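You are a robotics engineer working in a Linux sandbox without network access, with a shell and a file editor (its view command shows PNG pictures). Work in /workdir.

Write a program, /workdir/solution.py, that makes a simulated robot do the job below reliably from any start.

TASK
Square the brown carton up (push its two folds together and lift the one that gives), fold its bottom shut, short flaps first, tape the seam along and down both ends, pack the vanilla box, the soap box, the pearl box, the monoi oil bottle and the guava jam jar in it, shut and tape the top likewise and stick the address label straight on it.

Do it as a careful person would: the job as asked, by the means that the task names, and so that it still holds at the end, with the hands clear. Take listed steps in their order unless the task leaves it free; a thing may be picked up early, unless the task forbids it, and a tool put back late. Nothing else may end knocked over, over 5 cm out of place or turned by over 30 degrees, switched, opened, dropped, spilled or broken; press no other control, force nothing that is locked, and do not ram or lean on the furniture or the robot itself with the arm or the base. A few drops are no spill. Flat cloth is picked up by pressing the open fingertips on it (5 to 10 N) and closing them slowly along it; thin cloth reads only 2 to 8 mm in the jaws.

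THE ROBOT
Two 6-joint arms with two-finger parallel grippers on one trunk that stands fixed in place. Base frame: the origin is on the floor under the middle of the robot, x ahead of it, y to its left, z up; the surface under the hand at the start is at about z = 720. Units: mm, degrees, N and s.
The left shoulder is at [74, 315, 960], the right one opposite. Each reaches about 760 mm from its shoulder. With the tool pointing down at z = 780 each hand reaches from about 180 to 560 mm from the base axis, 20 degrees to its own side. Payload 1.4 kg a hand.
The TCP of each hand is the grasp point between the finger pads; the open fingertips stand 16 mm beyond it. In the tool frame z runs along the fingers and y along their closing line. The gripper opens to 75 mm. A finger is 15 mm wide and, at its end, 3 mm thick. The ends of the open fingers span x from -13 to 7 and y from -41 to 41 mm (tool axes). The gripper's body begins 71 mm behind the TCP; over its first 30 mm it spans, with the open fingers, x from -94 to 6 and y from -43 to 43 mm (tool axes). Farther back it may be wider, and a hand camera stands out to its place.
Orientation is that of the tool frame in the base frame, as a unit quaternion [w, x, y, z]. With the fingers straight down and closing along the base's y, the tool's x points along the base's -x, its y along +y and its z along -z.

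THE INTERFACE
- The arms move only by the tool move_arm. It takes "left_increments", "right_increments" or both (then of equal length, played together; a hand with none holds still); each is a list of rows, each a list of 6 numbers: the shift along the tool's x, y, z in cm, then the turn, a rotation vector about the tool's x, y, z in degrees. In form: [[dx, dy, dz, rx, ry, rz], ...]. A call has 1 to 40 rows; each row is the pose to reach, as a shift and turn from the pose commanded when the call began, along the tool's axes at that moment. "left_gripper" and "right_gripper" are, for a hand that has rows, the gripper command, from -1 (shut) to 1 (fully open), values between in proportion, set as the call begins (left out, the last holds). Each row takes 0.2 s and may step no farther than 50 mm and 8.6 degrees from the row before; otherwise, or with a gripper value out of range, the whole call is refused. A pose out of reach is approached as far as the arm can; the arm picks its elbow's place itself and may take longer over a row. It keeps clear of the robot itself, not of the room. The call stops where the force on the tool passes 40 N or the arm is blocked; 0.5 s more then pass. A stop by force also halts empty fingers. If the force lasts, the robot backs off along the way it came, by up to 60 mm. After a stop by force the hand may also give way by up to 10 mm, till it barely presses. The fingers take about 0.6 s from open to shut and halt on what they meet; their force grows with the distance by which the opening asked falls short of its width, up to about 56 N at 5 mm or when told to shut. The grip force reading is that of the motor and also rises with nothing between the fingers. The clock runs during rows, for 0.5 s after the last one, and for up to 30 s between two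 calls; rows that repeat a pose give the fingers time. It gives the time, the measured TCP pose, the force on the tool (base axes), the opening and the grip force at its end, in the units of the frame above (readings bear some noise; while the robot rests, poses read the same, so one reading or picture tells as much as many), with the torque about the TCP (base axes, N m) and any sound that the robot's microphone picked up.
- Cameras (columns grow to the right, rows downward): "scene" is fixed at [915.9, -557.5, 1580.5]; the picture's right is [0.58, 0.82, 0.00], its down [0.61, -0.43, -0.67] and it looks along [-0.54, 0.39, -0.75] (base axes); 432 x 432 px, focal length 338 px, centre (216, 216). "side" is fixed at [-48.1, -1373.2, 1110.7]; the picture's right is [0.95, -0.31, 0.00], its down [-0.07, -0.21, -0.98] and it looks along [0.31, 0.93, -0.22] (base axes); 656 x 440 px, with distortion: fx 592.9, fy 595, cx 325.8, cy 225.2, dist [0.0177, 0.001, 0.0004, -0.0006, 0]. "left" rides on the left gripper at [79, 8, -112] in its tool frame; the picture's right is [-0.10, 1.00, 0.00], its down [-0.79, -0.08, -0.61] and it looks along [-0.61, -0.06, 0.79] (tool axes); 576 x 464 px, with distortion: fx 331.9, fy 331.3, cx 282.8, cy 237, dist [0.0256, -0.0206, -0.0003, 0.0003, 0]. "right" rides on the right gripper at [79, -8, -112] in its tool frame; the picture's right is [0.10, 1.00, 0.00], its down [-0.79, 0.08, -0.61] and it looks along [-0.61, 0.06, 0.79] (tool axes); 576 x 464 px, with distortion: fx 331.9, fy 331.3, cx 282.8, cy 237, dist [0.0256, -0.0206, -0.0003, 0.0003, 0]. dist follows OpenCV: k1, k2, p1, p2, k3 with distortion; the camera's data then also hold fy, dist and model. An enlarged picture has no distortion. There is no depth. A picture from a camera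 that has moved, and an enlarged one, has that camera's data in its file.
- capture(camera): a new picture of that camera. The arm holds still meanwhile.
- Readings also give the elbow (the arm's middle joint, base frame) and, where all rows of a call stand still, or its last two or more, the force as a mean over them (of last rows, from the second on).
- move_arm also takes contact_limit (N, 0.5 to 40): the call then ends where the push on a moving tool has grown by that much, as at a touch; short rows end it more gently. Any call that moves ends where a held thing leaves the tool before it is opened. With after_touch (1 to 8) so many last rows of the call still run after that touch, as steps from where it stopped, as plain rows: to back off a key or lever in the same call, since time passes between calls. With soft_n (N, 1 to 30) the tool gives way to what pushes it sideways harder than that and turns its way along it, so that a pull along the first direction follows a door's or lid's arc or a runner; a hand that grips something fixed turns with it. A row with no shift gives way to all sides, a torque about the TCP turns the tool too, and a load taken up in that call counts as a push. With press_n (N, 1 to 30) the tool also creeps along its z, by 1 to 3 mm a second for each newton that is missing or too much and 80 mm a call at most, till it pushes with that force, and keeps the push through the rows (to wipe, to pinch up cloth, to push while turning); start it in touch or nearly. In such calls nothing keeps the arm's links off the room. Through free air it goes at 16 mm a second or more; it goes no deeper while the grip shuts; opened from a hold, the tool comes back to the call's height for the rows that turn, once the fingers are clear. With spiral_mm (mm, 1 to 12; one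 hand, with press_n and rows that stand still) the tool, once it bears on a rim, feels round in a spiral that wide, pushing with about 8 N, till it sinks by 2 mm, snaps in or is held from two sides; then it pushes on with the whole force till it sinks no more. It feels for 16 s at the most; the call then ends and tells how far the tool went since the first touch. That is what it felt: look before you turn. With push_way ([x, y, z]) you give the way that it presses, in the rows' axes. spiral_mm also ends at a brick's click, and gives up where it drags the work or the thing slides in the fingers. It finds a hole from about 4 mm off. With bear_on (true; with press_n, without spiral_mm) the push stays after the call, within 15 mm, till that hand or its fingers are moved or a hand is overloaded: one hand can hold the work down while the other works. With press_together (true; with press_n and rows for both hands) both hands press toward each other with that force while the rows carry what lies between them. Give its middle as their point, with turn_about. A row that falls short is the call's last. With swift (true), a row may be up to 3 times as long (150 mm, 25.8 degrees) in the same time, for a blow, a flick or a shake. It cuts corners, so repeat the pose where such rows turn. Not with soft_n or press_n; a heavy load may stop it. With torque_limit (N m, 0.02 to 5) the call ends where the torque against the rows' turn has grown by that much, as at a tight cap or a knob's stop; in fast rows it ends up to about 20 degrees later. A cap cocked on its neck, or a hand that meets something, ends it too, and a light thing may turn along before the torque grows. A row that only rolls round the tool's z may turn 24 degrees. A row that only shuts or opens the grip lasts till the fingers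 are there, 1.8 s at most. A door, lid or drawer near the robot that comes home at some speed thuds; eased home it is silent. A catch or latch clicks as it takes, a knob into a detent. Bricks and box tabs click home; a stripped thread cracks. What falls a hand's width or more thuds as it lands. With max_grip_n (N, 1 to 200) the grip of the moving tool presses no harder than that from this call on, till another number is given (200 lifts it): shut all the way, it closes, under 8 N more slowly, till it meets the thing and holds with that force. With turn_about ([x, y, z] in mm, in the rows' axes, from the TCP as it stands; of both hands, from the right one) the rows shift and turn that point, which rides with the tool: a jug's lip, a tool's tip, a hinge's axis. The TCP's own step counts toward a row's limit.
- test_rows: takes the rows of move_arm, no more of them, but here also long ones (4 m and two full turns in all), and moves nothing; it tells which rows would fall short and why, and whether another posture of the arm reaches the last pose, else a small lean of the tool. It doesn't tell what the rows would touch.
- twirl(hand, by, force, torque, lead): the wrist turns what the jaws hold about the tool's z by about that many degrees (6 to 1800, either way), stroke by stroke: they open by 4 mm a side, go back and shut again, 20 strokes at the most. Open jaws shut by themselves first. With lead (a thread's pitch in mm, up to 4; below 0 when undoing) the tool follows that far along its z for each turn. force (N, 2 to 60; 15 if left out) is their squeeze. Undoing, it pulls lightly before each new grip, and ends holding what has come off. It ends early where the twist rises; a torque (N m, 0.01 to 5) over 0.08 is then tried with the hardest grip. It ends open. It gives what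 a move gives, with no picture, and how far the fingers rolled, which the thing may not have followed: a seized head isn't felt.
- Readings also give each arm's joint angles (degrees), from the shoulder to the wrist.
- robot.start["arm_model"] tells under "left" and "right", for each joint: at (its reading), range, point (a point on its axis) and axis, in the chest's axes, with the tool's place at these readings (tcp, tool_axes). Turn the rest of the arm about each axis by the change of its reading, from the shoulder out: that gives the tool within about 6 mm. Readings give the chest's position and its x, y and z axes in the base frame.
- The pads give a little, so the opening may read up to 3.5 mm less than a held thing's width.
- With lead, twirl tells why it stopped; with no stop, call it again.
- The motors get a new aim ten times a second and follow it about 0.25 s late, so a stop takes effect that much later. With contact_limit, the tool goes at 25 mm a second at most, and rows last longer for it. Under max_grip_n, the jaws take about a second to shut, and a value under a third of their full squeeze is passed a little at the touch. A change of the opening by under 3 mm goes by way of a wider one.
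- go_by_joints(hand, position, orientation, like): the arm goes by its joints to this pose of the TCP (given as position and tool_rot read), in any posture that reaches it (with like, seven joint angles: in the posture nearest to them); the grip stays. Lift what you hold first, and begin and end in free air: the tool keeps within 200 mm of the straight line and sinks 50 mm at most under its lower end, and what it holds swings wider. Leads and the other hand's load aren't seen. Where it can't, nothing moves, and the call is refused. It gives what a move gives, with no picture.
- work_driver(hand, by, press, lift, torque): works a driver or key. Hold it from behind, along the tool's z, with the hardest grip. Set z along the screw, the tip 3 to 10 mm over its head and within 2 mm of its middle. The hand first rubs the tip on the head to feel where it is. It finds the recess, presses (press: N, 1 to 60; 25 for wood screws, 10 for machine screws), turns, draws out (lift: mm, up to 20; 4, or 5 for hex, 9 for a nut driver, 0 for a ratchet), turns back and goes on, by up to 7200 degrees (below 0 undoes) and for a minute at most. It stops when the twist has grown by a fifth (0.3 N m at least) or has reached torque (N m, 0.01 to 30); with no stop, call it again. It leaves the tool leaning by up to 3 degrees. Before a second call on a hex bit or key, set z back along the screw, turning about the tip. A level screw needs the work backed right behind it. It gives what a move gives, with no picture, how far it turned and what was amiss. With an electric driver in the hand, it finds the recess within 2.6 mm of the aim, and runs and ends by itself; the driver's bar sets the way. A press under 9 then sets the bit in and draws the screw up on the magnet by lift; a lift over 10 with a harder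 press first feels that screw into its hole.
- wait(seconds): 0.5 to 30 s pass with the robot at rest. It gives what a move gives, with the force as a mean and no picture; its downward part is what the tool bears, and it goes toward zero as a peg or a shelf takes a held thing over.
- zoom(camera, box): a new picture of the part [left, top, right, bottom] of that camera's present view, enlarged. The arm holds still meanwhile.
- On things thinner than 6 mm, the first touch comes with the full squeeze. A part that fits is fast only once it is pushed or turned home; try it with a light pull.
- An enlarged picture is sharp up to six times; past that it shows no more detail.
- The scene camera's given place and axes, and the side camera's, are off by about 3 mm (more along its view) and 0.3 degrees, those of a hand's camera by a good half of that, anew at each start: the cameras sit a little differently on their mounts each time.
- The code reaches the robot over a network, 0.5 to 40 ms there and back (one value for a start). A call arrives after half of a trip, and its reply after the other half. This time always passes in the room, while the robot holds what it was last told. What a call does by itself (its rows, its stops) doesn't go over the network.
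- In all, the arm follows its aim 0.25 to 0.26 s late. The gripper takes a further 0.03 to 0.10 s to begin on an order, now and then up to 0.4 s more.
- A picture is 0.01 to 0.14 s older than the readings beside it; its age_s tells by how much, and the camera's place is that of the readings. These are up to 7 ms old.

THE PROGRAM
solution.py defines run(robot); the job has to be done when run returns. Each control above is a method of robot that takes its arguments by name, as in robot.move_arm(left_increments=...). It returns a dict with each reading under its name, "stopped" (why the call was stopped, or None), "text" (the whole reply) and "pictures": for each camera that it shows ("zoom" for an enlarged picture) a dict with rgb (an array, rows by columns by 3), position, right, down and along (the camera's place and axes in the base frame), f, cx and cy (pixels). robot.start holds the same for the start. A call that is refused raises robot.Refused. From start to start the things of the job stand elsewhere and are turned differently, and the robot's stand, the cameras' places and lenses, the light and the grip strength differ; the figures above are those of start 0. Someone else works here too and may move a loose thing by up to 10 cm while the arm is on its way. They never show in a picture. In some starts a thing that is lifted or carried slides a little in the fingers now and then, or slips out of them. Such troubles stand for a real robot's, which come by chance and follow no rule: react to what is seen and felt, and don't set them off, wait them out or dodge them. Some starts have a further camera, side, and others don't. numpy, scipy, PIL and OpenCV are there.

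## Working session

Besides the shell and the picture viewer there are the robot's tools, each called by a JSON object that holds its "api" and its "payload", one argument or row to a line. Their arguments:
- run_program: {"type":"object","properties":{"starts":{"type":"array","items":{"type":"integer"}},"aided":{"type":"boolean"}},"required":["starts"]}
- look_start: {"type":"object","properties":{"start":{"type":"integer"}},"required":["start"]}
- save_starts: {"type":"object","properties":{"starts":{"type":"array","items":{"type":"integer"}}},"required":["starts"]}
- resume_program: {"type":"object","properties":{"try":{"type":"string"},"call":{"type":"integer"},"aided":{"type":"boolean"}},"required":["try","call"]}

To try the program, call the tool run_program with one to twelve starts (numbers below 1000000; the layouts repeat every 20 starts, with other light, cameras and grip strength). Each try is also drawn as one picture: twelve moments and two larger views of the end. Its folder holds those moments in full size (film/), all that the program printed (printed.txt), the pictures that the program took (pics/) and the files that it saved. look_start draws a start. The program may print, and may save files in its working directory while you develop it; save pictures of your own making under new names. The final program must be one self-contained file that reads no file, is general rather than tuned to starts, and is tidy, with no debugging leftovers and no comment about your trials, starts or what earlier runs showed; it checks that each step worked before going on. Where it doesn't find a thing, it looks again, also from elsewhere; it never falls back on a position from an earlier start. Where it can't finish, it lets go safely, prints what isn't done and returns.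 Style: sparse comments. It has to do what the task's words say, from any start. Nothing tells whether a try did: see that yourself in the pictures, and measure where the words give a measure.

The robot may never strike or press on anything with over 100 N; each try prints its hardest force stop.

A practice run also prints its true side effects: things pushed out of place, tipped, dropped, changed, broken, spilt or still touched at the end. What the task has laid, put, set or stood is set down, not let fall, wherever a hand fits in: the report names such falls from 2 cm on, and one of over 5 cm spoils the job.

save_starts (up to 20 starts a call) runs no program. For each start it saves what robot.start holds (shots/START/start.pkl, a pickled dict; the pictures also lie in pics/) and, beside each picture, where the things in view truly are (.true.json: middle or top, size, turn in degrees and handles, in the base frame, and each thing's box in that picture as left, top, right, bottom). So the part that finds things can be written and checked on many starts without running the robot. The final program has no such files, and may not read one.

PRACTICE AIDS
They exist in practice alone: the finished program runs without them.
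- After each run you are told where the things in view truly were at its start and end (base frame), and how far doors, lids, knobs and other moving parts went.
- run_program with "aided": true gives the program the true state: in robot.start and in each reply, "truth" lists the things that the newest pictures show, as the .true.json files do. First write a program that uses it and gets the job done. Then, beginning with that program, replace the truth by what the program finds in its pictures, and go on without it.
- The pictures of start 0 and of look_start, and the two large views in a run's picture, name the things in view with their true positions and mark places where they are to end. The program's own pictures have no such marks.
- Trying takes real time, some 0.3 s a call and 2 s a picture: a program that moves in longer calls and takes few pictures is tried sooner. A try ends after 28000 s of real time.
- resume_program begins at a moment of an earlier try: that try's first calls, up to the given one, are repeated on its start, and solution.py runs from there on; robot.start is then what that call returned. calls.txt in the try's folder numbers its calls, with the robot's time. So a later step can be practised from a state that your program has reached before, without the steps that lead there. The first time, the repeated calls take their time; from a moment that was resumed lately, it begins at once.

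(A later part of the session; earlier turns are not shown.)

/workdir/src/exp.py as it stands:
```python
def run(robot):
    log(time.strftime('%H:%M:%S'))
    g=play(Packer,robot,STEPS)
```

{"api": "run_program", "payload": {
  "starts": [24,29,23,21,27,31],
  "aided": true
}}

```text
start 24: the program ran to its end; ended at 629 s after 371 calls; force stops 2, the hardest at 43 N; side effects: none; picture: runs/064_start24/film.png
truly, at the start (base frame, mm): brown carton middle [505.0, -15.0, 722.0], turned -90.0 degrees; vanilla box middle [598.0, -626.0, 733.0], turned 85.0 degrees; brown carton inside top [455.0, -15.0, 808.0], turned -90.0 degrees; soap box middle [423.0, 372.0, 734.0], turned -88.0 degrees; pearl box middle [570.0, 337.0, 737.0], turned -66.0 degrees; monoi oil bottle middle [371.0, 208.0, 759.0], turned 152.0 degrees; guava jam jar middle [494.0, 256.0, 753.0], turned -117.0 degrees; address label middle [665.0, 245.0, 795.0], turned -90.0 degrees; brown carton back bottom flap middle [406.0, -185.0, 732.0], turned to 0.0 degrees (shut 90.0, open 0.0); brown carton front bottom flap middle [406.0, -15.0, 722.0], turned to 0.0 degrees (shut 90.0, open 0.0); brown carton right bottom flap middle [410.0, -220.0, 725.0], turned to -0.0 degrees (shut 90.0, open 0.0); brown carton left bottom flap middle [410.0, 20.0, 729.0], turned to 0.0 degrees (shut 90.0, open 0.0); brown carton back wall middle [505.0, -185.0, 732.0], turned to 178.0 degrees (shut 90.0, open 0.0); brown carton right wall middle [505.0, -220.0, 725.0], turned to 2.0 degrees (shut 90.0, open 0.0); brown carton left wall middle [505.0, 20.0, 729.0], turned to 2.0 degrees (shut 90.0, open 0.0); brown carton back top flap middle [604.0, -185.0, 732.0], turned to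 0.0 degrees (shut 90.0, open 0.0)
truly, at the end (base frame, mm): brown carton middle [487.0, 21.0, 861.0], turned -176.0 degrees; vanilla box middle [513.0, -39.0, 932.0], turned 177.0 degrees; brown carton inside top [494.0, -65.0, 911.0], turned -176.0 degrees; soap box middle [423.0, 372.0, 734.0], turned -88.0 degrees; pearl box middle [570.0, 337.0, 737.0], turned -66.0 degrees; monoi oil bottle middle [371.0, 208.0, 759.0], turned 152.0 degrees; guava jam jar middle [494.0, 256.0, 753.0], turned -117.0 degrees; address label middle [665.0, 245.0, 795.0], turned -90.0 degrees; blue tape gun middle [516.0, -419.0, 749.0], turned 9.0 degrees; brown carton back wall middle [494.0, -153.0, 861.0], turned to 92.3 degrees (shut 90.0, open 0.0)
truly, parts that move: brown carton back bottom flap turns from 90 (shut) to 0 (open) degrees: 0 at the start, -1.5 to 90.3 on the way, 90 at the end; brown carton front bottom flap turns from 90 (shut) to 0 (open) degrees: 0 at the start, -2.6 to 90.3 on the way, 90.3 at the end; brown carton right bottom flap turns from 90 (shut) to 0 (open) degrees: -0 at the start, -0 to 150.1 on the way, 90.5 at the end; brown carton left bottom flap turns from 90 (shut) to 0 (open) degrees: 0 at the start, 0 to 148.9 on the way, 90 at the end; brown carton back wall turns from 90 (shut) to 0 (open) degrees: 178 at the start, 45 to 178 on the way, 92.3 at the end; brown carton right wall turns from 90 (shut) to 0 (open) degrees: 2 at the start, 2 to 135 on the way, 87.7 at the end; brown carton left wall turns from 90 (shut) to 0 (open) degrees: 2 at the start, 2 to 93.5 on the way, 87.7 at the end; brown carton back top flap turns from 90 (shut) to 0 (open) degrees: 0 at the start, 0 to 2.3 on the way, 0.6 at the end
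^^^^^^^^^^^^^^^^^^^^^^^^^^^^^^^^^^^^^^^
  File "solution.py", line 1797, in bring
    raise Trouble("the carton cannot be brought to its place")
sol.Trouble: the carton cannot be brought to its place

start 29: the program ran to its end; ended at 1171 s after 683 calls; force stops 0; side effects: none; picture: runs/064_start29/film.png
truly, at the start (base frame, mm): brown carton middle [396.0, 164.0, 722.0], turned -67.0 degrees; vanilla box middle [377.0, -466.0, 733.0], turned -153.0 degrees; brown carton inside top [350.0, 145.0, 808.0], turned -67.0 degrees; soap box middle [425.0, 373.0, 734.0], turned 24.0 degrees; pearl box middle [290.0, 401.0, 737.0], turned 171.0 degrees; monoi oil bottle middle [286.0, 559.0, 759.0], turned -2.0 degrees; guava jam jar middle [440.0, 555.0, 753.0], turned 145.0 degrees; address label middle [549.0, 437.0, 795.0], turned -90.0 degrees; brown carton back bottom flap middle [370.0, -31.0, 732.0], turned to 0.0 degrees (shut 90.0, open 0.0); brown carton front bottom flap middle [305.0, 126.0, 722.0], turned to 0.0 degrees (shut 90.0, open 0.0); brown carton right bottom flap middle [387.0, -62.0, 725.0], turned to -0.0 degrees (shut 90.0, open 0.0); brown carton left bottom flap middle [295.0, 160.0, 729.0], turned to 0.0 degrees (shut 90.0, open 0.0); brown carton back wall middle [461.0, 7.0, 732.0], turned to 178.0 degrees (shut 90.0, open 0.0); brown carton right wall middle [475.0, -26.0, 725.0], turned to 2.0 degrees (shut 90.0, open 0.0); brown carton left wall middle [382.0, 196.0, 729.0], turned to 2.0 degrees (shut 90.0, open 0.0); brown carton left top flap middle [470.0, 233.0, 729.0], turned to 0.0 degrees (shut 90.0, open 0.0)
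truly, at the end (base frame, mm): brown carton middle [405.0, -45.0, 777.0], turned 167.0 degrees; vanilla box middle [407.0, 81.0, 740.0], turned -3.0 degrees; brown carton inside top [425.0, 39.0, 728.0], turned 167.0 degrees; soap box middle [512.0, 66.0, 741.0], turned -18.0 degrees; pearl box middle [502.0, -5.0, 745.0], turned 74.0 degrees; monoi oil bottle middle [401.0, 10.0, 762.0], turned -64.0 degrees; guava jam jar middle [444.0, 38.0, 758.0], turned 99.0 degrees; address label middle [439.0, 75.0, 835.0], turned -104.0 degrees; blue tape gun middle [434.0, -242.0, 749.0], turned 8.0 degrees; red tea towel middle [405.0, -769.0, 744.0]; label feeder middle [575.0, 437.0, 757.0], turned -90.0 degrees
truly, parts that move: brown carton back bottom flap turns from 90 (shut) to 0 (open) degrees: 0 at the start, 0 to 90.3 on the way, 90 at the end; brown carton front bottom flap turns from 90 (shut) to 0 (open) degrees: 0 at the start, -3 to 90.3 on the way, 90 at the end; brown carton right bottom flap turns from 90 (shut) to 0 (open) degrees: -0 at the start, -0 to 145.9 on the way, 89.7 at the end; brown carton left bottom flap turns from 90 (shut) to 0 (open) degrees: 0 at the start, 0 to 151.4 on the way, 89.7 at the end; brown carton back wall turns from 90 (shut) to 0 (open) degrees: 178 at the start, 45 to 178 on the way, 88.4 at the end; brown carton right wall turns from 90 (shut) to 0 (open) degrees: 2 at the start, 2 to 135 on the way, 91.6 at the end; brown carton left wall turns from 90 (shut) to 0 (open) degrees: 2 at the start, 2 to 93.5 on the way, 91.6 at the end; brown carton left top flap turns from 90 (shut) to 0 (open) degrees: 0 at the start, -1.1 to 131.3 on the way, 90 at the end

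start 23: the program ran to its end; ended at 480 s after 242 calls; force stops 0; side effects: none; picture: runs/064_start23/film.png
truly, at the start (base frame, mm): brown carton middle [491.0, 6.0, 722.0], turned -87.0 degrees; vanilla box middle [696.0, -559.0, 733.0], turned -4.0 degrees; brown carton inside top [442.0, 4.0, 808.0], turned -87.0 degrees; soap box middle [597.0, 310.0, 734.0], turned 3.0 degrees; pearl box middle [504.0, 431.0, 737.0], turned -10.0 degrees; monoi oil bottle middle [561.0, 198.0, 759.0], turned -173.0 degrees; guava jam jar middle [427.0, 403.0, 753.0], turned -156.0 degrees; address label middle [700.0, 337.0, 795.0], turned -106.0 degrees; brown carton back bottom flap middle [400.0, -168.0, 732.0], turned to 0.0 degrees (shut 90.0, open 0.0); brown carton front bottom flap middle [393.0, 2.0, 722.0], turned to 0.0 degrees (shut 90.0, open 0.0); brown carton left bottom flap middle [395.0, 37.0, 729.0], turned to 0.0 degrees (shut 90.0, open 0.0); brown carton left wall middle [490.0, 41.0, 729.0], turned to 2.0 degrees (shut 90.0, open 0.0); brown carton back wall middle [499.0, -163.0, 732.0], turned to 178.0 degrees (shut 90.0, open 0.0); brown carton left top flap middle [585.0, 46.0, 729.0], turned to 0.0 degrees (shut 90.0, open 0.0); brown carton front top flap middle [590.0, 11.0, 722.0], turned to 0.0 degrees (shut 90.0, open 0.0); label feeder middle [725.0, 330.0, 757.0], turned -106.0 degrees
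truly, at the end (base frame, mm): brown carton middle [459.0, -45.0, 861.0], turned 180.0 degrees; vanilla box middle [696.0, -559.0, 733.0], turned -4.0 degrees; brown carton inside top [458.0, -132.0, 911.0], turned 180.0 degrees; soap box middle [597.0, 310.0, 734.0], turned 3.0 degrees; pearl box middle [504.0, 431.0, 737.0], turned -10.0 degrees; monoi oil bottle middle [561.0, 198.0, 759.0], turned -173.0 degrees; guava jam jar middle [427.0, 403.0, 753.0], turned -156.0 degrees; address label middle [700.0, 337.0, 795.0], turned -106.0 degrees; brown carton back wall middle [452.0, -219.0, 861.0], turned to 92.1 degrees (shut 90.0, open 0.0); brown carton back bottom flap middle [452.0, -184.0, 943.0], turned to 53.4 degrees (shut 90.0, open 0.0); brown carton right bottom flap middle [377.0, -133.0, 914.0], turned to 88.9 degrees (shut 90.0, open 0.0); brown carton right wall middle [333.0, -131.0, 861.0], turned to 87.9 degrees (shut 90.0, open 0.0); brown carton back top flap middle [452.0, -218.0, 763.0], turned to 0.4 degrees (shut 90.0, open 0.0); brown carton right top flap middle [334.0, -131.0, 767.0], turned to 0.1 degrees (shut 90.0, open 0.0)
truly, parts that move: brown carton back bottom flap turns from 90 (shut) to 0 (open) degrees: 0 at the start, -2.5 to 90.3 on the way, 53.4 at the end; brown carton front bottom flap turns from 90 (shut) to 0 (open) degrees: 0 at the start, -3.4 to 90.3 on the way, 53.4 at the end; brown carton left bottom flap turns from 90 (shut) to 0 (open) degrees: 0 at the start, -0.1 to 148.9 on the way, 90.5 at the end; brown carton left wall turns from 90 (shut) to 0 (open) degrees: 2 at the start, 2 to 114.9 on the way, 87.9 at the end; brown carton back wall turns from 90 (shut) to 0 (open) degrees: 178 at the start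, 45 to 178 on the way, 92.1 at the end; brown carton left top flap turns from 90 (shut) to 0 (open) degrees: 0 at the start, 0 to 0 on the way, -0 at the end; brown carton front top flap turns from 90 (shut) to 0 (open) degrees: 0 at the start, -0.3 to 2.6 on the way, 1.9 at the end; brown carton back top flap turns from 90 (shut) to 0 (open) degrees: 0 at the start, 0 to 2.5 on the way, 0.4 at the end
ft": 75, "right": None}, loose=(1.5, 14, 4))
  File "solution.py", line 1282, in approach
    raise Trouble("the carton does not stay in its place")
sol.Trouble: the carton does not stay in its place

start 21: the program ran to its end; ended at 1273 s after 732 calls; force stops 2, the hardest at 41 N; side effects: none; picture: runs/064_start21/film.png
truly, at the start (base frame, mm): brown carton middle [355.0, -15.0, 722.0], turned -90.0 degrees; vanilla box middle [448.0, -581.0, 733.0], turned 2.0 degrees; brown carton inside top [305.0, -15.0, 808.0], turned -90.0 degrees; soap box middle [385.0, 188.0, 734.0], turned 98.0 degrees; pearl box middle [334.0, 296.0, 737.0], turned 106.0 degrees; monoi oil bottle middle [276.0, 212.0, 759.0], turned -108.0 degrees; guava jam jar middle [409.0, 378.0, 753.0], turned -61.0 degrees; address label middle [515.0, 245.0, 795.0], turned -90.0 degrees; brown carton left bottom flap middle [260.0, 20.0, 729.0], turned to 0.0 degrees (shut 90.0, open 0.0); brown carton front bottom flap middle [256.0, -15.0, 722.0], turned to 0.0 degrees (shut 90.0, open 0.0); brown carton left wall middle [355.0, 20.0, 729.0], turned to 2.0 degrees (shut 90.0, open 0.0); brown carton back bottom flap middle [256.0, -185.0, 732.0], turned to 0.0 degrees (shut 90.0, open 0.0); brown carton back wall middle [355.0, -185.0, 732.0], turned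 to 178.0 degrees (shut 90.0, open 0.0); brown carton right bottom flap middle [260.0, -220.0, 725.0], turned to -0.0 degrees (shut 90.0, open 0.0); brown carton right wall middle [355.0, -220.0, 725.0], turned to 2.0 degrees (shut 90.0, open 0.0); brown carton left top flap middle [450.0, 20.0, 729.0], turned to 0.0 degrees (shut 90.0, open 0.0)
truly, at the end (base frame, mm): brown carton middle [426.0, -135.0, 777.0], turned -166.0 degrees; vanilla box middle [352.0, -11.0, 740.0], turned -167.0 degrees; brown carton inside top [405.0, -51.0, 728.0], turned -166.0 degrees; soap box middle [473.0, 6.0, 741.0], turned -165.0 degrees; pearl box middle [490.0, -64.0, 745.0], turned -167.0 degrees; monoi oil bottle middle [408.0, -92.0, 762.0], turned -73.0 degrees; guava jam jar middle [415.0, -50.0, 756.0], turned -59.0 degrees; address label middle [396.0, -7.0, 835.0], turned -74.0 degrees; blue tape gun middle [391.0, -447.0, 749.0], turned 2.0 degrees
truly, parts that move: brown carton left bottom flap turns from 90 (shut) to 0 (open) degrees: 0 at the start, 0 to 146.8 on the way, 89.7 at the end; brown carton front bottom flap turns from 90 (shut) to 0 (open) degrees: 0 at the start, -2.6 to 90.3 on the way, 90 at the end; brown carton left wall turns from 90 (shut) to 0 (open) degrees: 2 at the start, 2 to 96.4 on the way, 89 at the end; brown carton back bottom flap turns from 90 (shut) to 0 (open) degrees: 0 at the start, 0 to 90.3 on the way, 90 at the end; brown carton back wall turns from 90 (shut) to 0 (open) degrees: 178 at the start, 45 to 178 on the way, 91 at the end; brown carton right bottom flap turns from 90 (shut) to 0 (open) degrees: -0 at the start, -0 to 148.8 on the way, 89.7 at the end; brown carton right wall turns from 90 (shut) to 0 (open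) degrees: 2 at the start, 2 to 135 on the way, 89 at the end; brown carton left top flap turns from 90 (shut) to 0 (open) degrees: 0 at the start, 0 to 140.3 on the way, 90 at the end

start 27: the program ran to its end; ended at 756 s after 420 calls; force stops 0; side effects: none; picture: runs/064_start27/film.png
truly, at the start (base frame, mm): vanilla box middle [598.0, -545.0, 733.0], turned -101.0 degrees; brown carton inside top [458.0, 107.0, 808.0], turned -86.0 degrees; soap box middle [526.0, 409.0, 734.0], turned 165.0 degrees; pearl box middle [530.0, 291.0, 737.0], turned 79.0 degrees; monoi oil bottle middle [405.0, 310.0, 759.0], turned 10.0 degrees; guava jam jar middle [408.0, 381.0, 753.0], turned -163.0 degrees; address label middle [666.0, 331.0, 795.0], turned -107.0 degrees; brown carton back bottom flap middle [420.0, -66.0, 732.0], turned to 0.0 degrees (shut 90.0, open 0.0); brown carton right bottom flap middle [426.0, -101.0, 725.0], turned to -0.0 degrees (shut 90.0, open 0.0); brown carton front bottom flap middle [409.0, 104.0, 722.0], turned to 0.0 degrees (shut 90.0, open 0.0); brown carton left bottom flap middle [411.0, 139.0, 729.0], turned to 0.0 degrees (shut 90.0, open 0.0); brown carton back wall middle [519.0, -60.0, 732.0], turned to 178.0 degrees (shut 90.0, open 0.0); brown carton right wall middle [521.0, -95.0, 725.0], turned to 2.0 degrees (shut 90.0, open 0.0); brown carton left wall middle [506.0, 145.0, 729.0], turned to 2.0 degrees (shut 90.0, open 0.0); brown carton back top flap middle [617.0, -53.0, 732.0], turned to 0.0 degrees (shut 90.0, open 0.0); brown carton right top flap middle [616.0, -89.0, 725.0], turned to -0.0 degrees (shut 90.0, open 0.0)
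truly, at the end (base frame, mm): brown carton middle [385.0, 23.0, 778.0], turned 149.0 degrees; vanilla box middle [411.0, 162.0, 740.0], turned 148.0 degrees; brown carton inside top [429.0, 97.0, 728.0], turned 149.0 degrees; soap box middle [510.0, 92.0, 741.0], turned 149.0 degrees; pearl box middle [347.0, 477.0, 737.0], turned -149.0 degrees; monoi oil bottle middle [405.0, 310.0, 759.0], turned 10.0 degrees; guava jam jar middle [408.0, 381.0, 753.0], turned -163.0 degrees; address label middle [666.0, 331.0, 795.0], turned -107.0 degrees; brown carton right top flap middle [322.0, 162.0, 872.0], turned to 0.3 degrees (shut 90.0, open 0.0); brown carton right wall middle [322.0, 162.0, 778.0], turned to 87.7 degrees (shut 90.0, open 0.0); brown carton back top flap middle [468.0, 175.0, 876.0], turned to 0.4 degrees (shut 90.0, open 0.0); blue tape gun middle [545.0, -368.0, 749.0], turned 4.0 degrees; brown carton back wall middle [468.0, 175.0, 777.0], turned to 92.3 degrees (shut 90.0, open 0.0)
truly, parts that move: brown carton back bottom flap turns from 90 (shut) to 0 (open) degrees: 0 at the start, -0.7 to 90.3 on the way, 89.9 at the end; brown carton right bottom flap turns from 90 (shut) to 0 (open) degrees: -0 at the start, -0 to 145.9 on the way, 89.9 at the end; brown carton front bottom flap turns from 90 (shut) to 0 (open) degrees: 0 at the start, -2.5 to 90.3 on the way, 90.2 at the end; brown carton left bottom flap turns from 90 (shut) to 0 (open) degrees: 0 at the start, 0 to 147.4 on the way, 89.9 at the end; brown carton back wall turns from 90 (shut) to 0 (open) degrees: 178 at the start, 45 to 178 on the way, 92.3 at the end; brown carton right wall turns from 90 (shut) to 0 (open) degrees: 2 at the start, 2 to 135 on the way, 87.7 at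 the end; brown carton left wall turns from 90 (shut) to 0 (open) degrees: 2 at the start, 2 to 95 on the way, 87.7 at the end; brown carton back top flap turns from 90 (shut) to 0 (open) degrees: 0 at the start, 0 to 2.5 on the way, 0.4 at the end
 stow
    option = self.approach(plan, None)
  File "solution.py", line 1282, in approach
    raise Trouble("the carton does not stay in its place")
sol.Trouble: the carton does not stay in its place

start 31: the program ran to its end; ended at 1625 s after 902 calls; force stops 1, the hardest at 40 N; side effects: none; picture: runs/064_start31/film.png
truly, at the start (base frame, mm): brown carton middle [377.0, 29.0, 722.0], turned -94.0 degrees; vanilla box middle [484.0, -526.0, 733.0], turned -48.0 degrees; brown carton inside top [328.0, 33.0, 808.0], turned -94.0 degrees; soap box middle [467.0, 229.0, 734.0], turned -14.0 degrees; pearl box middle [507.0, 386.0, 737.0], turned -12.0 degrees; monoi oil bottle middle [431.0, 461.0, 759.0], turned 40.0 degrees; guava jam jar middle [286.0, 310.0, 753.0], turned 147.0 degrees; address label middle [602.0, 300.0, 795.0], turned -75.0 degrees; brown carton back bottom flap middle [266.0, -133.0, 732.0], turned to 0.0 degrees (shut 90.0, open 0.0); brown carton front bottom flap middle [279.0, 36.0, 722.0], turned to 0.0 degrees (shut 90.0, open 0.0); brown carton left bottom flap middle [285.0, 71.0, 729.0], turned to 0.0 degrees (shut 90.0, open 0.0); brown carton back wall middle [365.0, -140.0, 732.0], turned to 178.0 degrees (shut 90.0, open 0.0); brown carton left wall middle [380.0, 64.0, 729.0], turned to 2.0 degrees (shut 90.0, open 0.0); brown carton back top flap middle [463.0, -148.0, 732.0], turned to 0.0 degrees (shut 90.0, open 0.0); brown carton front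 top flap middle [476.0, 22.0, 722.0], turned to 0.0 degrees (shut 90.0, open 0.0); brown carton left top flap middle [475.0, 57.0, 729.0], turned to 0.0 degrees (shut 90.0, open 0.0)
truly, at the end (base frame, mm): brown carton middle [431.0, -137.0, 777.0], turned -167.0 degrees; vanilla box middle [367.0, -15.0, 740.0], turned -165.0 degrees; brown carton inside top [411.0, -53.0, 728.0], turned -167.0 degrees; soap box middle [479.0, -5.0, 741.0], turned 8.0 degrees; pearl box middle [490.0, -72.0, 745.0], turned 13.0 degrees; monoi oil bottle middle [413.0, -100.0, 762.0], turned 29.0 degrees; guava jam jar middle [416.0, -57.0, 746.0], turned 70.0 degrees; address label middle [602.0, 300.0, 795.0], turned -75.0 degrees; blue tape gun middle [520.0, -360.0, 749.0], turned 7.0 degrees; brown carton right top flap middle [331.0, -69.0, 829.0], turned to 90.0 degrees (shut 90.0, open 0.0); brown carton front top flap middle [421.0, -95.0, 833.0], turned to 90.2 degrees (shut 90.0, open 0.0); brown carton right wall middle [289.0, -80.0, 777.0], turned to 87.7 degrees (shut 90.0, open 0.0)
truly, parts that move: brown carton back bottom flap turns from 90 (shut) to 0 (open) degrees: 0 at the start, 0 to 90.3 on the way, 90 at the end; brown carton front bottom flap turns from 90 (shut) to 0 (open) degrees: 0 at the start, -2.7 to 90.3 on the way, 90 at the end; brown carton left bottom flap turns from 90 (shut) to 0 (open) degrees: 0 at the start, 0 to 148.7 on the way, 89.7 at the end; brown carton back wall turns from 90 (shut) to 0 (open) degrees: 178 at the start, 45 to 178 on the way, 92.3 at the end; brown carton left wall turns from 90 (shut) to 0 (open) degrees: 2 at the start, 2 to 135 on the way, 87.7 at the end; brown carton back top flap turns from 90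 (shut) to 0 (open) degrees: 0 at the start, -1.2 to 90.3 on the way, 90.3 at the end; brown carton front top flap turns from 90 (shut) to 0 (open) degrees: 0 at the start, -1.5 to 90.3 on the way, 90.2 at the end; brown carton left top flap turns from 90 (shut) to 0 (open) degrees: 0 at the start, -1.4 to 140.3 on the way, 90 at the end
                         ~~~~~~~~~~~~~~~~^^^^^^^
  File "solution.py", line 2078, in seal
    raise Trouble("the seam is not taped from end to end")
sol.Trouble: the seam is not taped from end to end
```

```bash
cd /workdir; ls; wc -l src/*.py; cat b.sh; cat tools/s.sh; ls runs | tail -20
```

```text
__pycache__
b.sh
l.sh
old
pics
runs
shots
solution.py
src
start0
tools
view
    68 src/body.py
     1 src/cal_dev.py
   155 src/carton.py
   182 src/core.py
   114 src/dev.py
     3 src/exp.py
   108 src/eyes.py
   393 src/fold.py
    27 src/job.py
   323 src/motion.py
   270 src/pack.py
   211 src/see.py
   281 src/tape.py
   156 src/things.py
   201 src/work.py
  2493 total
#!/bin/bash
cd /workdir; cat src/{core,body,motion,see,carton,eyes}.py $(for f in things work fold tape pack job; do ls src/$f.py 2>/dev/null; done) src/dev.py ${@:-src/exp.py} > solution.py; python3 -m py_compile solution.py
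#!/bin/bash
# s.sh RUN: one line per start with the checkpoint times, stops and odd sightings
cd /workdir; for d in runs/$1*; do echo "${d#runs/}: $(grep '== ck' $d/log.txt | awk '{printf "%s:%s/%s ",substr($2,3),$4,substr($5,2)}') $(tail -2 $d/log.txt | grep -i 'error\|trouble' | cut -c1-90)"; grep -n '  ! ' $d/log.txt | grep -v "heard: *\(rip\|snap\)" | cut -c1-${2:-170} | head -${3:-4}; grep -n 'SAW.*off \(inf\|[0-9][0-9][0-9]\|[1-9][0-9]\)\b' $d/log.txt | cut -c1-130 | head -${3:-4}; done
061_start7
061_start9
062_start20
062_start21
062_start23
062_start24
062_start25
062_start27
062_start29
062_start31
063_start22
063_start24
063_start25
063_start29
064_start21
064_start23
064_start24
064_start27
064_start29
064_start31
```

```bash
cd /workdir; cat src/core.py src/body.py src/motion.py
```

```text
"""Squares, folds, tapes, packs, closes and labels a carton with two soft arms."""
import itertools
import re

import cv2
import numpy as np
from scipy.ndimage import gaussian_filter1d, map_coordinates
from scipy.spatial.transform import Rotation

X, Y, Z = np.eye(3)
TABLE = 720.0
SIGN = {"left": 1.0, "right": -1.0}
OTHER = {"left": "right", "right": "left"}


class Trouble(Exception):
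    pass


class Slipped(Trouble):
    pass


# Geometry. A pose is (point, axes); most functions also take stacks of them.

def vec(*a):
    return np.array(a, float)


def unit(v):
    return v / (np.linalg.norm(v, axis=-1, keepdims=True) + 1e-12)


def wrap(degrees, period=360):
    return (degrees + period / 2) % period - period / 2


def heading(v):
    return np.degrees(np.arctan2(v[1], v[0]))


def spin(k, degrees):
    a = np.radians(degrees)
    i, j = (k + 1) % 3, (k + 2) % 3
    R = np.zeros(np.shape(a) + (3, 3))
    R[..., k, k] = 1
    R[..., i, i] = R[..., j, j] = np.cos(a)
    R[..., j, i] = np.sin(a)
    R[..., i, j] = -R[..., j, i]
    return R


def rx(degrees):
    return spin(0, degrees)


def ry(degrees):
    return spin(1, degrees)


def rz(degrees):
    return spin(2, degrees)


def rotvec(R):
    return np.degrees(Rotation.from_matrix(R).as_rotvec())


def from_rotvec(v):
    return Rotation.from_rotvec(np.radians(v)).as_matrix()


def down(yaw=0.0, pitch=0.0):
    """Fingers down, then pitched forward and turned about the vertical."""
    return rz(yaw) @ ry(180 - pitch)


def leaning(way, lean):
    """The turn that swings fingers which point down toward the heading way."""
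    return rz(way) @ ry(-lean) @ rz(-way)


TIP = vec(-3, 0, 16)


def tip(p, R, at=TIP):
    """The pose that puts this point of the tool at p."""
    return p - R @ at, R


def touching(p, R, normal):
    """The pose in which the shut fingertips touch, at p, a face with this normal."""
    return tip(p, R, TIP - vec(10, 3, 0) * np.tanh(6 * normal @ R))


def shifted(pose, by):
    return pose[0] + by, pose[1]


def backed(pose, by):
    return pose[0] - by * pose[1][:, 2], pose[1]


def relative(pose, other):
    """The other pose, in the axes of the first."""
    return pose[1].T @ (other[0] - pose[0]), pose[1].T @ other[1]


def carrying(hold, p, R, at=0 * X):
    """The pose of the tool that gives a held thing the axes R and puts its point at on p."""
    return tip(p, R @ hold[1].T, hold[0] + hold[1] @ at)


def between(a, b, u):
    return a[0] + (b[0] - a[0]) * u, from_rotvec(rotvec(b[1] @ a[1].T) * u) @ a[1]


def apart(a, b):
    return np.linalg.norm(a[0] - b[0]), np.linalg.norm(rotvec(b[1] @ a[1].T))


def stack(poses):
    return np.array([p for p, _ in poses]), np.array([R for _, R in poses])


def pose_of(reply, side):
    w, x, y, z = reply[side + "_tool_rot"]
    return np.array(reply[side + "_position"], float), Rotation.from_quat([x, y, z, w]).as_matrix()


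# The arms

LIMITS = np.array([[-148, 173], [-88, 118], [2, 175], [-88, 88], [2, 178], [-118, 118]], float)
WRIST = vec(44, 0, 166.3)
MOUNT = np.array([[0, 0, 1], [0, 1, 0], [-1, 0, 0]], float)


def base(side):
    return vec(60, 300 * SIGN[side], 960)


def joints(side, p, R):
    """Joint angles for a TCP pose, and how much farther the arm could stretch."""
    s = SIGN[side]
    w = p - R @ WRIST - base(side)
    yaw = np.degrees(np.arctan2(w[..., 1], w[..., 0]))
    Ra = rz(-yaw) @ R
    swing = np.degrees(np.arcsin(np.clip(Ra[..., 1, 2], -1, 1)))
    pitch = wrap(np.degrees(np.arctan2(-Ra[..., 2, 2], Ra[..., 0, 2])) - 90) + 90
    Rw = rz(-swing) @ ry(-pitch) @ Ra
    roll = np.degrees(np.arctan2(Rw[..., 2, 1], Rw[..., 1, 1]))
    r = np.hypot(w[..., 0], w[..., 1]) - 20 - 74 * np.cos(np.radians(pitch))
    h = w[..., 2] + 74 * np.sin(np.radians(pitch))
    a, b, d = 264.0, np.hypot(245, 60), np.hypot(r, h)
    spare = a + b - 1 - d
    d = np.clip(d, 20, a + b - 1e-6)
    shoulder = np.degrees(np.arctan2(r, h) - np.arccos(np.clip((a * a + d * d - b * b) / (2 * a * d), -1, 1)))
    elbow = 180 - np.degrees(np.arccos(np.clip((a * a + b * b - d * d) / (2 * a * b), -1, 1)) - np.arctan2(60, 245))
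    q = np.stack([-s * yaw, shoulder, elbow, pitch - shoulder - elbow + 90, 90 + s * swing, -s * roll], -1)
    return q, spare


def forward(side, q):
    """TCP pose at these joint angles, and the points along the arm."""
    s = SIGN[side]
    R = rz(-s * q[..., 0])
    points = [base(side) + R @ vec(20, 0, 0)]
    for angle, link in ((q[..., 1], vec(0, 0, 264)), (q[..., 2] - 90, vec(245, 0, 60)), (q[..., 3], vec(74, 0, 0))):
        R = R @ ry(angle)
        points.append(points[-1] + R @ link)
    R = R @ rz(s * (q[..., 4] - 90)) @ rx(-s * q[..., 5]) @ MOUNT
    return points[-1] + R @ WRIST, R, points


def jacobian(side, q):
    """Columns: shift (mm) and turn (degrees) of the TCP for one degree of each joint."""
    s = SIGN[side]
    p, R, pts = forward(side, q)
    bend = rz(-s * q[0]) @ Y
    axes = np.array([-s * Z, bend, bend, bend, s * np.cross(unit(pts[3] - pts[2]), bend), -s * R[:, 2]])
    origins = np.array([base(side), pts[0], pts[1], pts[2], pts[3], pts[3]])
    return np.hstack([np.cross(axes, p - origins) * np.pi / 180, axes]).T


# Shapes for keeping clear: balls (x, y, z, radius) for the robot, blocks (centre, axes, half size) for the rest

def beads(a, b, r, r2=None):
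    r2 = r if r2 is None else r2
    n = int(np.linalg.norm(np.subtract(b, a)) / (0.55 * (r + r2))) + 2
    return np.linspace(np.r_[a, r], np.r_[b, r2], n)


PALM = np.vstack([beads((x, -29, -85), (x, 29, -85), 15) for x in (-80, -55, -30, -8)]
                 + [beads((-44, 0, -115), (-44, 0, -170), 31), beads((10, 0, -92), (70, 0, -115), 9), [[85, 0, -122, 21]]])
FINGER = np.vstack([beads((3, 2, 12), (-3, 14, -58), 4, 13), beads((-10, 2, 12), (-50, 8, -35), 4, 9),
                    beads((-50, 8, -35), (-85, 14, -58), 9, 13), beads((-15, 6, -15), (-40, 14, -58), 7, 13)])


def hand_balls(width):
    finger = FINGER + [0, width / 2, 0, 0]
    return np.vstack([PALM, finger, finger * [1, -1, 1, 1]])


def placed(balls, p, R):
    centres = np.einsum("...ij,nj->...ni", R, balls[:, :3]) + p[..., None, :]
    return np.concatenate([centres, np.broadcast_to(balls[:, 3:], centres.shape[:-1] + (1,))], -1)


def link_balls(side, q):
    _, _, (shoulder, elbow, wrist, swivel) = forward(side, q)
    bend = rz(-SIGN[side] * q[..., 0]) @ Y
    knee = elbow + rz(-SIGN[side] * q[..., 0]) @ ry(q[..., 1] + q[..., 2] - 90) @ Z * 60
    motor = swivel + 62 * np.cross(unit(swivel - wrist), bend)
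    rods = []
    for a, b, r, n in ((shoulder, elbow, 48, 6), (knee, wrist, 44, 7), (wrist, motor, 38, 4), (swivel, motor, 36, 2)):
        centres = a[..., None, :] + np.linspace(0, 1, n)[:, None] * (b - a)[..., None, :]
        rods.append(np.concatenate([centres, np.full(centres.shape[:-1] + (1,), r)], -1))
    return np.concatenate(rods, -2)


def gap(a, b):
    """The least gap between two sets of balls, for each pose of a stack."""
    p, q = a[..., :3], b[..., :3]
    square = (p * p).sum(-1)[..., :, None] + (q * q).sum(-1)[..., None, :] - 2 * p @ np.swapaxes(q, -1, -2)
    return (np.sqrt(np.maximum(square, 0)) - a[..., :, None, 3] - b[..., None, :, 3]).min((-1, -2))


def block_gap(balls, blocks):
    """The least gap between balls and blocks, for each pose of a stack."""
    centre, R, half = (np.array(part) for part in zip(*blocks))
    points = balls[..., :3].reshape(-1, 3)
    x, y, z = (abs(points @ R[:, :, k].T - (centre * R[:, :, k]).sum(1)) - half[:, k] for k in range(3))
    d = np.sqrt(sum(np.maximum(v, 0) ** 2 for v in (x, y, z))) + np.minimum(np.maximum(np.maximum(x, y), z), 0)
    return (d.min(1).reshape(balls.shape[:-1]) - balls[..., 3]).min(-1)


CORNERS = np.array(list(itertools.product((-1, 1), repeat=3)), float)


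def corners(block):
    centre, R, half = block
    return centre + (CORNERS * half) @ R.T


def block_balls(block, r):
    """Balls that fill a block."""
    centre, R, half = block
    r = min(r, half.min())
    grid = np.array(list(itertools.product(*(np.linspace(r - h, h - r, int(1.4 * (h - r) / r + 1.9)) for h in half))))
    return np.column_stack([centre + grid @ R.T, np.full(len(grid), r * 1.15)])


# Moving

FRICTION = vec(0.18, 0.55, 0.58, 0.55, 0.55, 0.3)
STIFFNESS = vec(80, 80, 80, 10, 10, 10) * np.pi / 180
BACKLASH = 0.08
MOST_LEAD = 100
BODY = ((25, 0, 830), (131, 426, 34)), ((0, 0, 1200), (40, 40, 400)), ((60, 300, 920), (50, 50, 70)), ((60, -300, 920), (50, 50, 70))
NOTHING = np.zeros((0, 4))


def each(value, side):
    return value[side] if isinstance(value, dict) else value


def true_pose(side, q, lag, cal):
    """cal: six joint offsets, the shift and tilt of the arm's base, and the shift and turn of the camera on its mount."""
    p, R, _ = forward(side, q + cal[:6] - BACKLASH * lag)
    tilt = rx(cal[9]) @ ry(cal[10])
    return (p - base(side)) @ tilt.T + base(side) + cal[6:9], tilt @ R


class Arm:
    """One arm: its calibration, what it was last told and where it truly is."""

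    def __init__(self, side, reply):
        self.side = side
        self.cal = np.zeros(17)
        self.lag = np.zeros(6)
        self.bias = np.zeros(6)
        self.thing = self.load = self.push = self.hold = None
        self.held, self.gripped, self.unsure = NOTHING, 0.0, False
        self.read(reply)
        self.told = pose_of(reply, side)
        self.aim = self.pose

    def read(self, reply):
        self.q = joints(self.side, *pose_of(reply, self.side))[0]
        self.angles = list(reply[self.side + "_joint angles"])
        self.width = reply[self.side + "_gripper_width"]
        self.force = np.array(reply[self.side + "_wrist_force"])

    @property
    def pose(self):
        return true_pose(self.side, self.q, self.lag, self.cal)

    @property
    def miss(self):
        return self.pose[0] - self.aim[0]

    @property
    def laden(self):
        """Whether its load bends the arm so much that its camera is off."""
        return self.load is not None and self.load[0][2] > 2

    def joints(self, p, R):
        tilt = rx(self.cal[9]) @ ry(self.cal[10])
        q, spare = joints(self.side, (p - base(self.side) - self.cal[6:9]) @ tilt + base(self.side), tilt.T @ R)
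        return q - self.cal[:6], spare

    def motor(self, p, R):
        return self.joints(p, R)[0]

    def margin(self, p, R):
        """The least distance from a limit, in degrees; negative out of reach."""
        q, spare = self.joints(p, R)
        return np.minimum(spare / 2, np.minimum(q - LIMITS[:, 0], LIMITS[:, 1] - q).min(-1))

    def balls(self, pose=None, width=None, held=NOTHING):
        p, R = pose or self.pose
        hand = np.vstack([hand_balls(self.width if width is None else width), self.held, held])
        return np.concatenate([link_balls(self.side, joints(self.side, p, R)[0]), placed(hand, p, R)], -2)

    def give(self, q, R, *loads):
        """How far the soft joints must be led to bear a load or to push; each is (force, point of the tool)."""
        J, lead = jacobian(self.side, q), np.zeros(6)
        for force, point in filter(None, loads):
            lead += (J[:3].T @ force * 180 / np.pi + J[3:].T @ np.cross(R @ point, force)) / 1000 / STIFFNESS
        return lead

    def lead(self, pose, *loads):
        """How far the command lies beyond the pose; the robot takes too long a lead for a blocked arm."""
        q = self.motor(*pose)
        return np.linalg.norm(jacobian(self.side, q)[:3] @ self.give(q, pose[1], *loads))

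    def order(self, p, R):
        q = self.motor(p, R)
        self.lag = np.clip(self.lag + (q - self.motor(*self.aim)) / 0.2, -1, 1)
        self.aim = (p, R)
        give = self.give(q, R, self.load, self.push) * MOST_LEAD / max(self.lead(self.aim, self.load, self.push), MOST_LEAD)
        q = q + (FRICTION + BACKLASH) * self.lag + self.bias + give
        return forward(self.side, np.clip(q, LIMITS[:, 0] + 0.3, LIMITS[:, 1] - 0.3))[:2]


class Mover:
    """Moves the arms to true poses and keeps them clear of what is known to stand about."""

    def __init__(self, robot):
        self.robot = robot
        self.arm = {side: Arm(side, robot.start) for side in SIGN}
        self.left, self.right = self.arm["left"], self.arm["right"]
        self.blocks = {"robot": [(vec(*centre), np.eye(3), vec(*half)) for centre, half in BODY]}
        self.heard = []
        self.dice = np.random.default_rng(0)

    def take(self, reply):
        for arm in self.arm.values():
            arm.read(reply)
        self.heard += re.findall(r"heard: *(.*)", reply["text"])
        return reply

    def wait(self, seconds):
        self.take(self.robot.wait(seconds=seconds))

    def send(self, orders, grip, options):
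        """Plays commanded poses; False if the robot stopped short of their end."""
        poses = {side: [self.arm[side].told] + list(path) for side, path in orders.items()}
        fine = {side: [] for side in poses}
        for k in range(len(next(iter(orders.values())))):
            n = int(np.ceil(max(max(d / 48, a / 8.3, 1) for d, a in (apart(p[k], p[k + 1]) for p in poses.values()))))
            for side, p in poses.items():
                fine[side] += [between(p[k], p[k + 1], (i + 1) / n) for i in range(n)]
        for first in range(0, len(next(iter(fine.values()))), 40):
            args = dict(options)
            for side, path in fine.items():
                arm = self.arm[side]
                p0, R0 = arm.told
                args[side + "_increments"] = [np.r_[R0.T @ (p - p0) / 10, rotvec(R0.T @ R)].tolist() for p, R in path[first:first + 40]]
                arm.told = path[first:first + 40][-1]
                if side in grip:
                    args[side + "_gripper"] = float(np.clip(grip[side] / 37.5 - 1, -1, 1))
            reply = self.take(self.robot.move_arm(**args))
            short = {side: float(mm) for side, mm in re.findall(r"(left|right) hand out of reach.*?short by ([\d.]+) mm", reply["text"])}
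            lost = [side for side in SIGN if reply["stopped"] or short.get(side, 0) > 10]
            for side in short:
                self.arm[side].unsure = True
            for arm in (self.arm[side] for side in lost):
                arm.told = pose_of(reply, arm.side)
                if arm.side not in fine and arm.push:
                    self.send({arm.side: [arm.order(*arm.aim)]}, {}, {})
                elif "held thing left" not in (reply["stopped"] or ""):
                    arm.aim, arm.bias = arm.pose, np.zeros(6)
            for arm in (self.arm[side] for side in fine):
                if len(arm.held) and arm.width < arm.gripped - 6:
                    arm.aim = arm.pose
                    raise Slipped("a thing has slipped out of the %s hand" % arm.side)
            if "held thing left" in (reply["stopped"] or ""):
                row = re.search(r"in row (\d+)", reply["text"])
                done = first + (int(row.group(1)) - 1 if row else 0)
                return self.send({side: path[min(done, len(path) - 1):] for side, path in fine.items()}, grip, options)
            if lost:
                return False
        return True

    def resume_track(self, arm):
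        """After a row that fell short, only a move by the joints tells what the arm is commanded to."""
        pose = forward(arm.side, arm.q)[:2]
        x, y, z, w = Rotation.from_matrix(pose[1]).as_quat()
        try:
            self.take(self.robot.go_by_joints(hand=arm.side, position=pose[0].tolist(), orientation=[w, x, y, z], like=arm.angles))
            arm.told, arm.aim, arm.unsure = pose, arm.pose, False
        except self.robot.Refused:
            pass

    def move(self, left=None, right=None, speed=150, turn=35, grip=None, hold=0, **options):
        """Takes the tools through their waypoints, in step with each other."""
        paths = {side: [self.arm[side].aim] + (path if isinstance(path, list) else [path])
                 for side, path in (("left", left), ("right", right)) if path is not None}
        longest = max(map(len, paths.values()))
        paths = {side: path + path[-1:] * (longest - len(path)) for side, path in paths.items()}
        times = np.cumsum([0] + [max(max(d / speed, a / turn, 1e-4) for d, a in (apart(p[k], p[k + 1]) for p in paths.values()))
                                 for k in range(longest - 1)])
        orders = {side: [] for side in paths}
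        for t in np.linspace(0, times[-1], int(np.ceil(times[-1] / 0.2)) + 1)[1:]:
            k = min(np.searchsorted(times, t - 1e-9), longest - 1) - 1
            for side, path in paths.items():
                orders[side].append(self.arm[side].order(*between(path[k], path[k + 1], (t - times[k]) / (times[k + 1] - times[k]))))
        return self.send({side: rows + rows[-1:] * hold for side, rows in orders.items()}, grip or {}, options)

    def go(self, side, path, width=None, **options):
        return self.move(**{side: path}, grip=None if width is None else {side: width}, **options)

    def grip(self, side, width, force=200):
        self.send({side: [self.arm[side].told] * 4}, {side: width}, {"max_grip_n": force})
        self.arm[side].gripped = self.arm[side].width
        return self.arm[side].width

    def settle(self, *sides, tol=1.5):
        """Takes out what is left between the aim and the pose reached; for free air only."""
        for _ in range(2):
            todo = {}
            for side in sides:
                arm = self.arm[side]
                d, a = apart(arm.pose, arm.aim)
                if d > tol or a > tol / 2:
                    miss = arm.motor(*arm.aim) + BACKLASH * arm.lag - arm.q
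                    arm.bias = np.clip(arm.bias + miss, -6, 6)
                    arm.lag = np.where(abs(miss) > 0.1, np.sign(miss), arm.lag)
                    todo[side] = arm.aim
            if todo:
                self.move(**todo)

    def relax(self, *sides):
        for side in sides or SIGN:
            self.arm[side].push = None

    def clearance(self, balls, skip=(), also=()):
        """For each pose, an arm's gap to the table, to the things about and to its own upper part."""
        own, balls = gap(balls[..., 1:6:2, :], balls[..., 19:, :]), balls[..., 6:, :]
        body = balls[..., :13 + len(PALM), :] if "table" in skip else balls
        return np.min([own, (body[..., 2] - body[..., 3]).min(-1) - TABLE, self.distance(balls, skip, also)], 0)

    def distance(self, balls, skip=(), also=()):
        return block_gap(balls, [block for name, blocks in self.blocks.items() if name not in skip for block in blocks] + list(also))

    def room(self, paths, width=0, skip=("carton", "table"), alone=False, also=(), held=NOTHING):
        """How well the poses suit, in mm: the least of reach, clearance and the gap between the arms."""
        poses = {side: stack(path) for side, path in paths.items()}
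        least = min(2.5 * self.arm[side].margin(*pose).min() for side, pose in poses.items())
        if least < -10:
            return least - 30
        balls = {side: self.arm[side].balls(pose, each(width, side), held if side == list(paths)[-1] else NOTHING) for side, pose in poses.items()}
        for some in balls.values():
            least = min(least, self.clearance(some, skip, also).min())
        if not alone:
            pair = [balls[side] if side in balls else self.arm[side].balls() for side in SIGN]
            least = min(least, gap(*pair).min() - 30)
        return least

    def room_to_push(self, side, pose, push):
        """The robot refuses a command that comes near its body, and the command for a push lies well beyond the pose."""
        arm = self.arm[side]
        q = arm.motor(*pose)
        commands = forward(side, q + np.linspace(0, 1, 5)[:, None] * arm.give(q, pose[1], push))[:2]
        return min(block_gap(arm.balls(commands, 0)[:, 6:], self.blocks["robot"]).min() - 3, (MOST_LEAD + 20 - arm.lead(pose, push)) / 2)

    def choose(self, score, *ranges, enough=12, cost=None):
        """The best of all combinations, and its room: room counts up to enough, less the cost.

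        A score may yield several rooms, the quick ones first; the least counts. Options early in their ranges cost less.
        """
        cost = cost or (lambda *option: 0.4 * sum(list(values).index(value) for values, value in zip(ranges, option)))
        best, chosen = -np.inf, None
        for option in sorted(itertools.product(*ranges), key=lambda option: cost(*option)):
            price, room = cost(*option), np.inf
            if enough - price <= best:
                break
            rooms = score(*option)
            for part in [rooms] if np.isscalar(rooms) else rooms:
                room = min(room, part)
                if room - price <= best:
                    break
            else:
                best, chosen = min(room, enough) - price, (option, room)
        return chosen

    def way(self, side, goal, width, skip):
        """Poses of a free way to the goal, straight in the joints between up to two turning points."""
        arm, other = self.arm[side], self.arm[OTHER[side]].balls()
        a, b = joints(side, *arm.aim)[0], joints(side, *goal)[0]

        def sample(vias, n=7):
            nodes = np.vstack([a, vias, b])
            return np.vstack([np.linspace(nodes[k], nodes[k + 1], n + 1)[1:] for k in range(3)])

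        def cost(vias):
            q = np.vstack([a, sample(vias)])
            p, R, _ = forward(side, q)
            balls = arm.balls((p, R), width)
            free = np.minimum(self.clearance(balls, skip), gap(balls[:, ::2], other[::2]) - 35)
            steps = np.linalg.norm(np.diff(p, axis=0), axis=1) + 1.5 * np.linalg.norm(np.diff(q, axis=0), axis=1)
            run = np.r_[0, np.cumsum(steps)]
            need = np.minimum(32, np.minimum(free[0] + 0.15 * run, free[-1] + 0.15 * (run[-1] - run)))
            short = np.maximum(need - free, 0).max() + np.maximum(3 - arm.margin(p, R)[1:-1], 0).max()
            return 40 * short + run[-1] + 3 * max(steps.max() - 90, 0), short

        def raised(pose, up):
            lean = leaning(heading(pose[0] - base(side)), up / 8)
            return joints(side, pose[0] + up * Z, lean @ pose[1])[0]

        best = np.array([a + (b - a) / 3, b + (a - b) / 3])
        value, short = cost(best)
        if short > 1:
            tries = [np.array([raised(arm.aim, u), raised(goal, v)]) for u in (10, 70, 140, 220) for v in (10, 70, 140, 220)]
            for k in range(240):
                if k >= len(tries) and short < 1 and k > 40:
                    break
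                vias = tries[k] if k < len(tries) else best + self.dice.normal(size=(2, 6)) * self.dice.choice([4, 10, 22])
                vias = np.clip(vias, LIMITS[:, 0] + 6, LIMITS[:, 1] - 12)
                found = cost(vias)
                if found[0] < value:
                    best, (value, short) = vias, found
        return list(zip(*forward(side, sample(best))[:2]))[:-1] + [goal]

    def travel(self, side, goal, width=None, skip=(), speed=230, turn=45):
        arm = self.arm[side]
        arm.push, arm.bias = None, np.zeros(6)
        for _ in range(3):
            if arm.unsure:
                self.resume_track(arm)
            path = self.way(side, goal, max(arm.width, width or 0), skip)
            if self.go(side, path, width, speed=speed, turn=turn):
                return
            self.go(side, shifted(arm.aim, vec(-15, 25 * SIGN[side], 25)))
        raise Trouble("the %s arm found no free way" % side)

    def arrive(self, goals, width=None):
        """Brings one hand or both to their goals, with the other arm out of the way."""
        def clear(side):
            return gap(self.arm[side].balls(goals[side], each(width, side)), self.arm[OTHER[side]].balls())

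        order = sorted(goals, key=clear, reverse=True)
        if clear(order[0]) < 90 and not self.arm[OTHER[order[0]]].push:
            self.home(OTHER[order[0]])
        for side in order:
            self.travel(side, goals[side], each(width, side))

    def home(self, *sides):
        for side in sorted(sides or SIGN, key=lambda s: -self.arm[s].aim[0][1] * SIGN[s]):
            goal = vec(235, 480 * SIGN[side], 1010), down(-25 * SIGN[side], 10)
            if apart(self.arm[side].aim, goal)[0] > 20:
                self.travel(side, goal)
```

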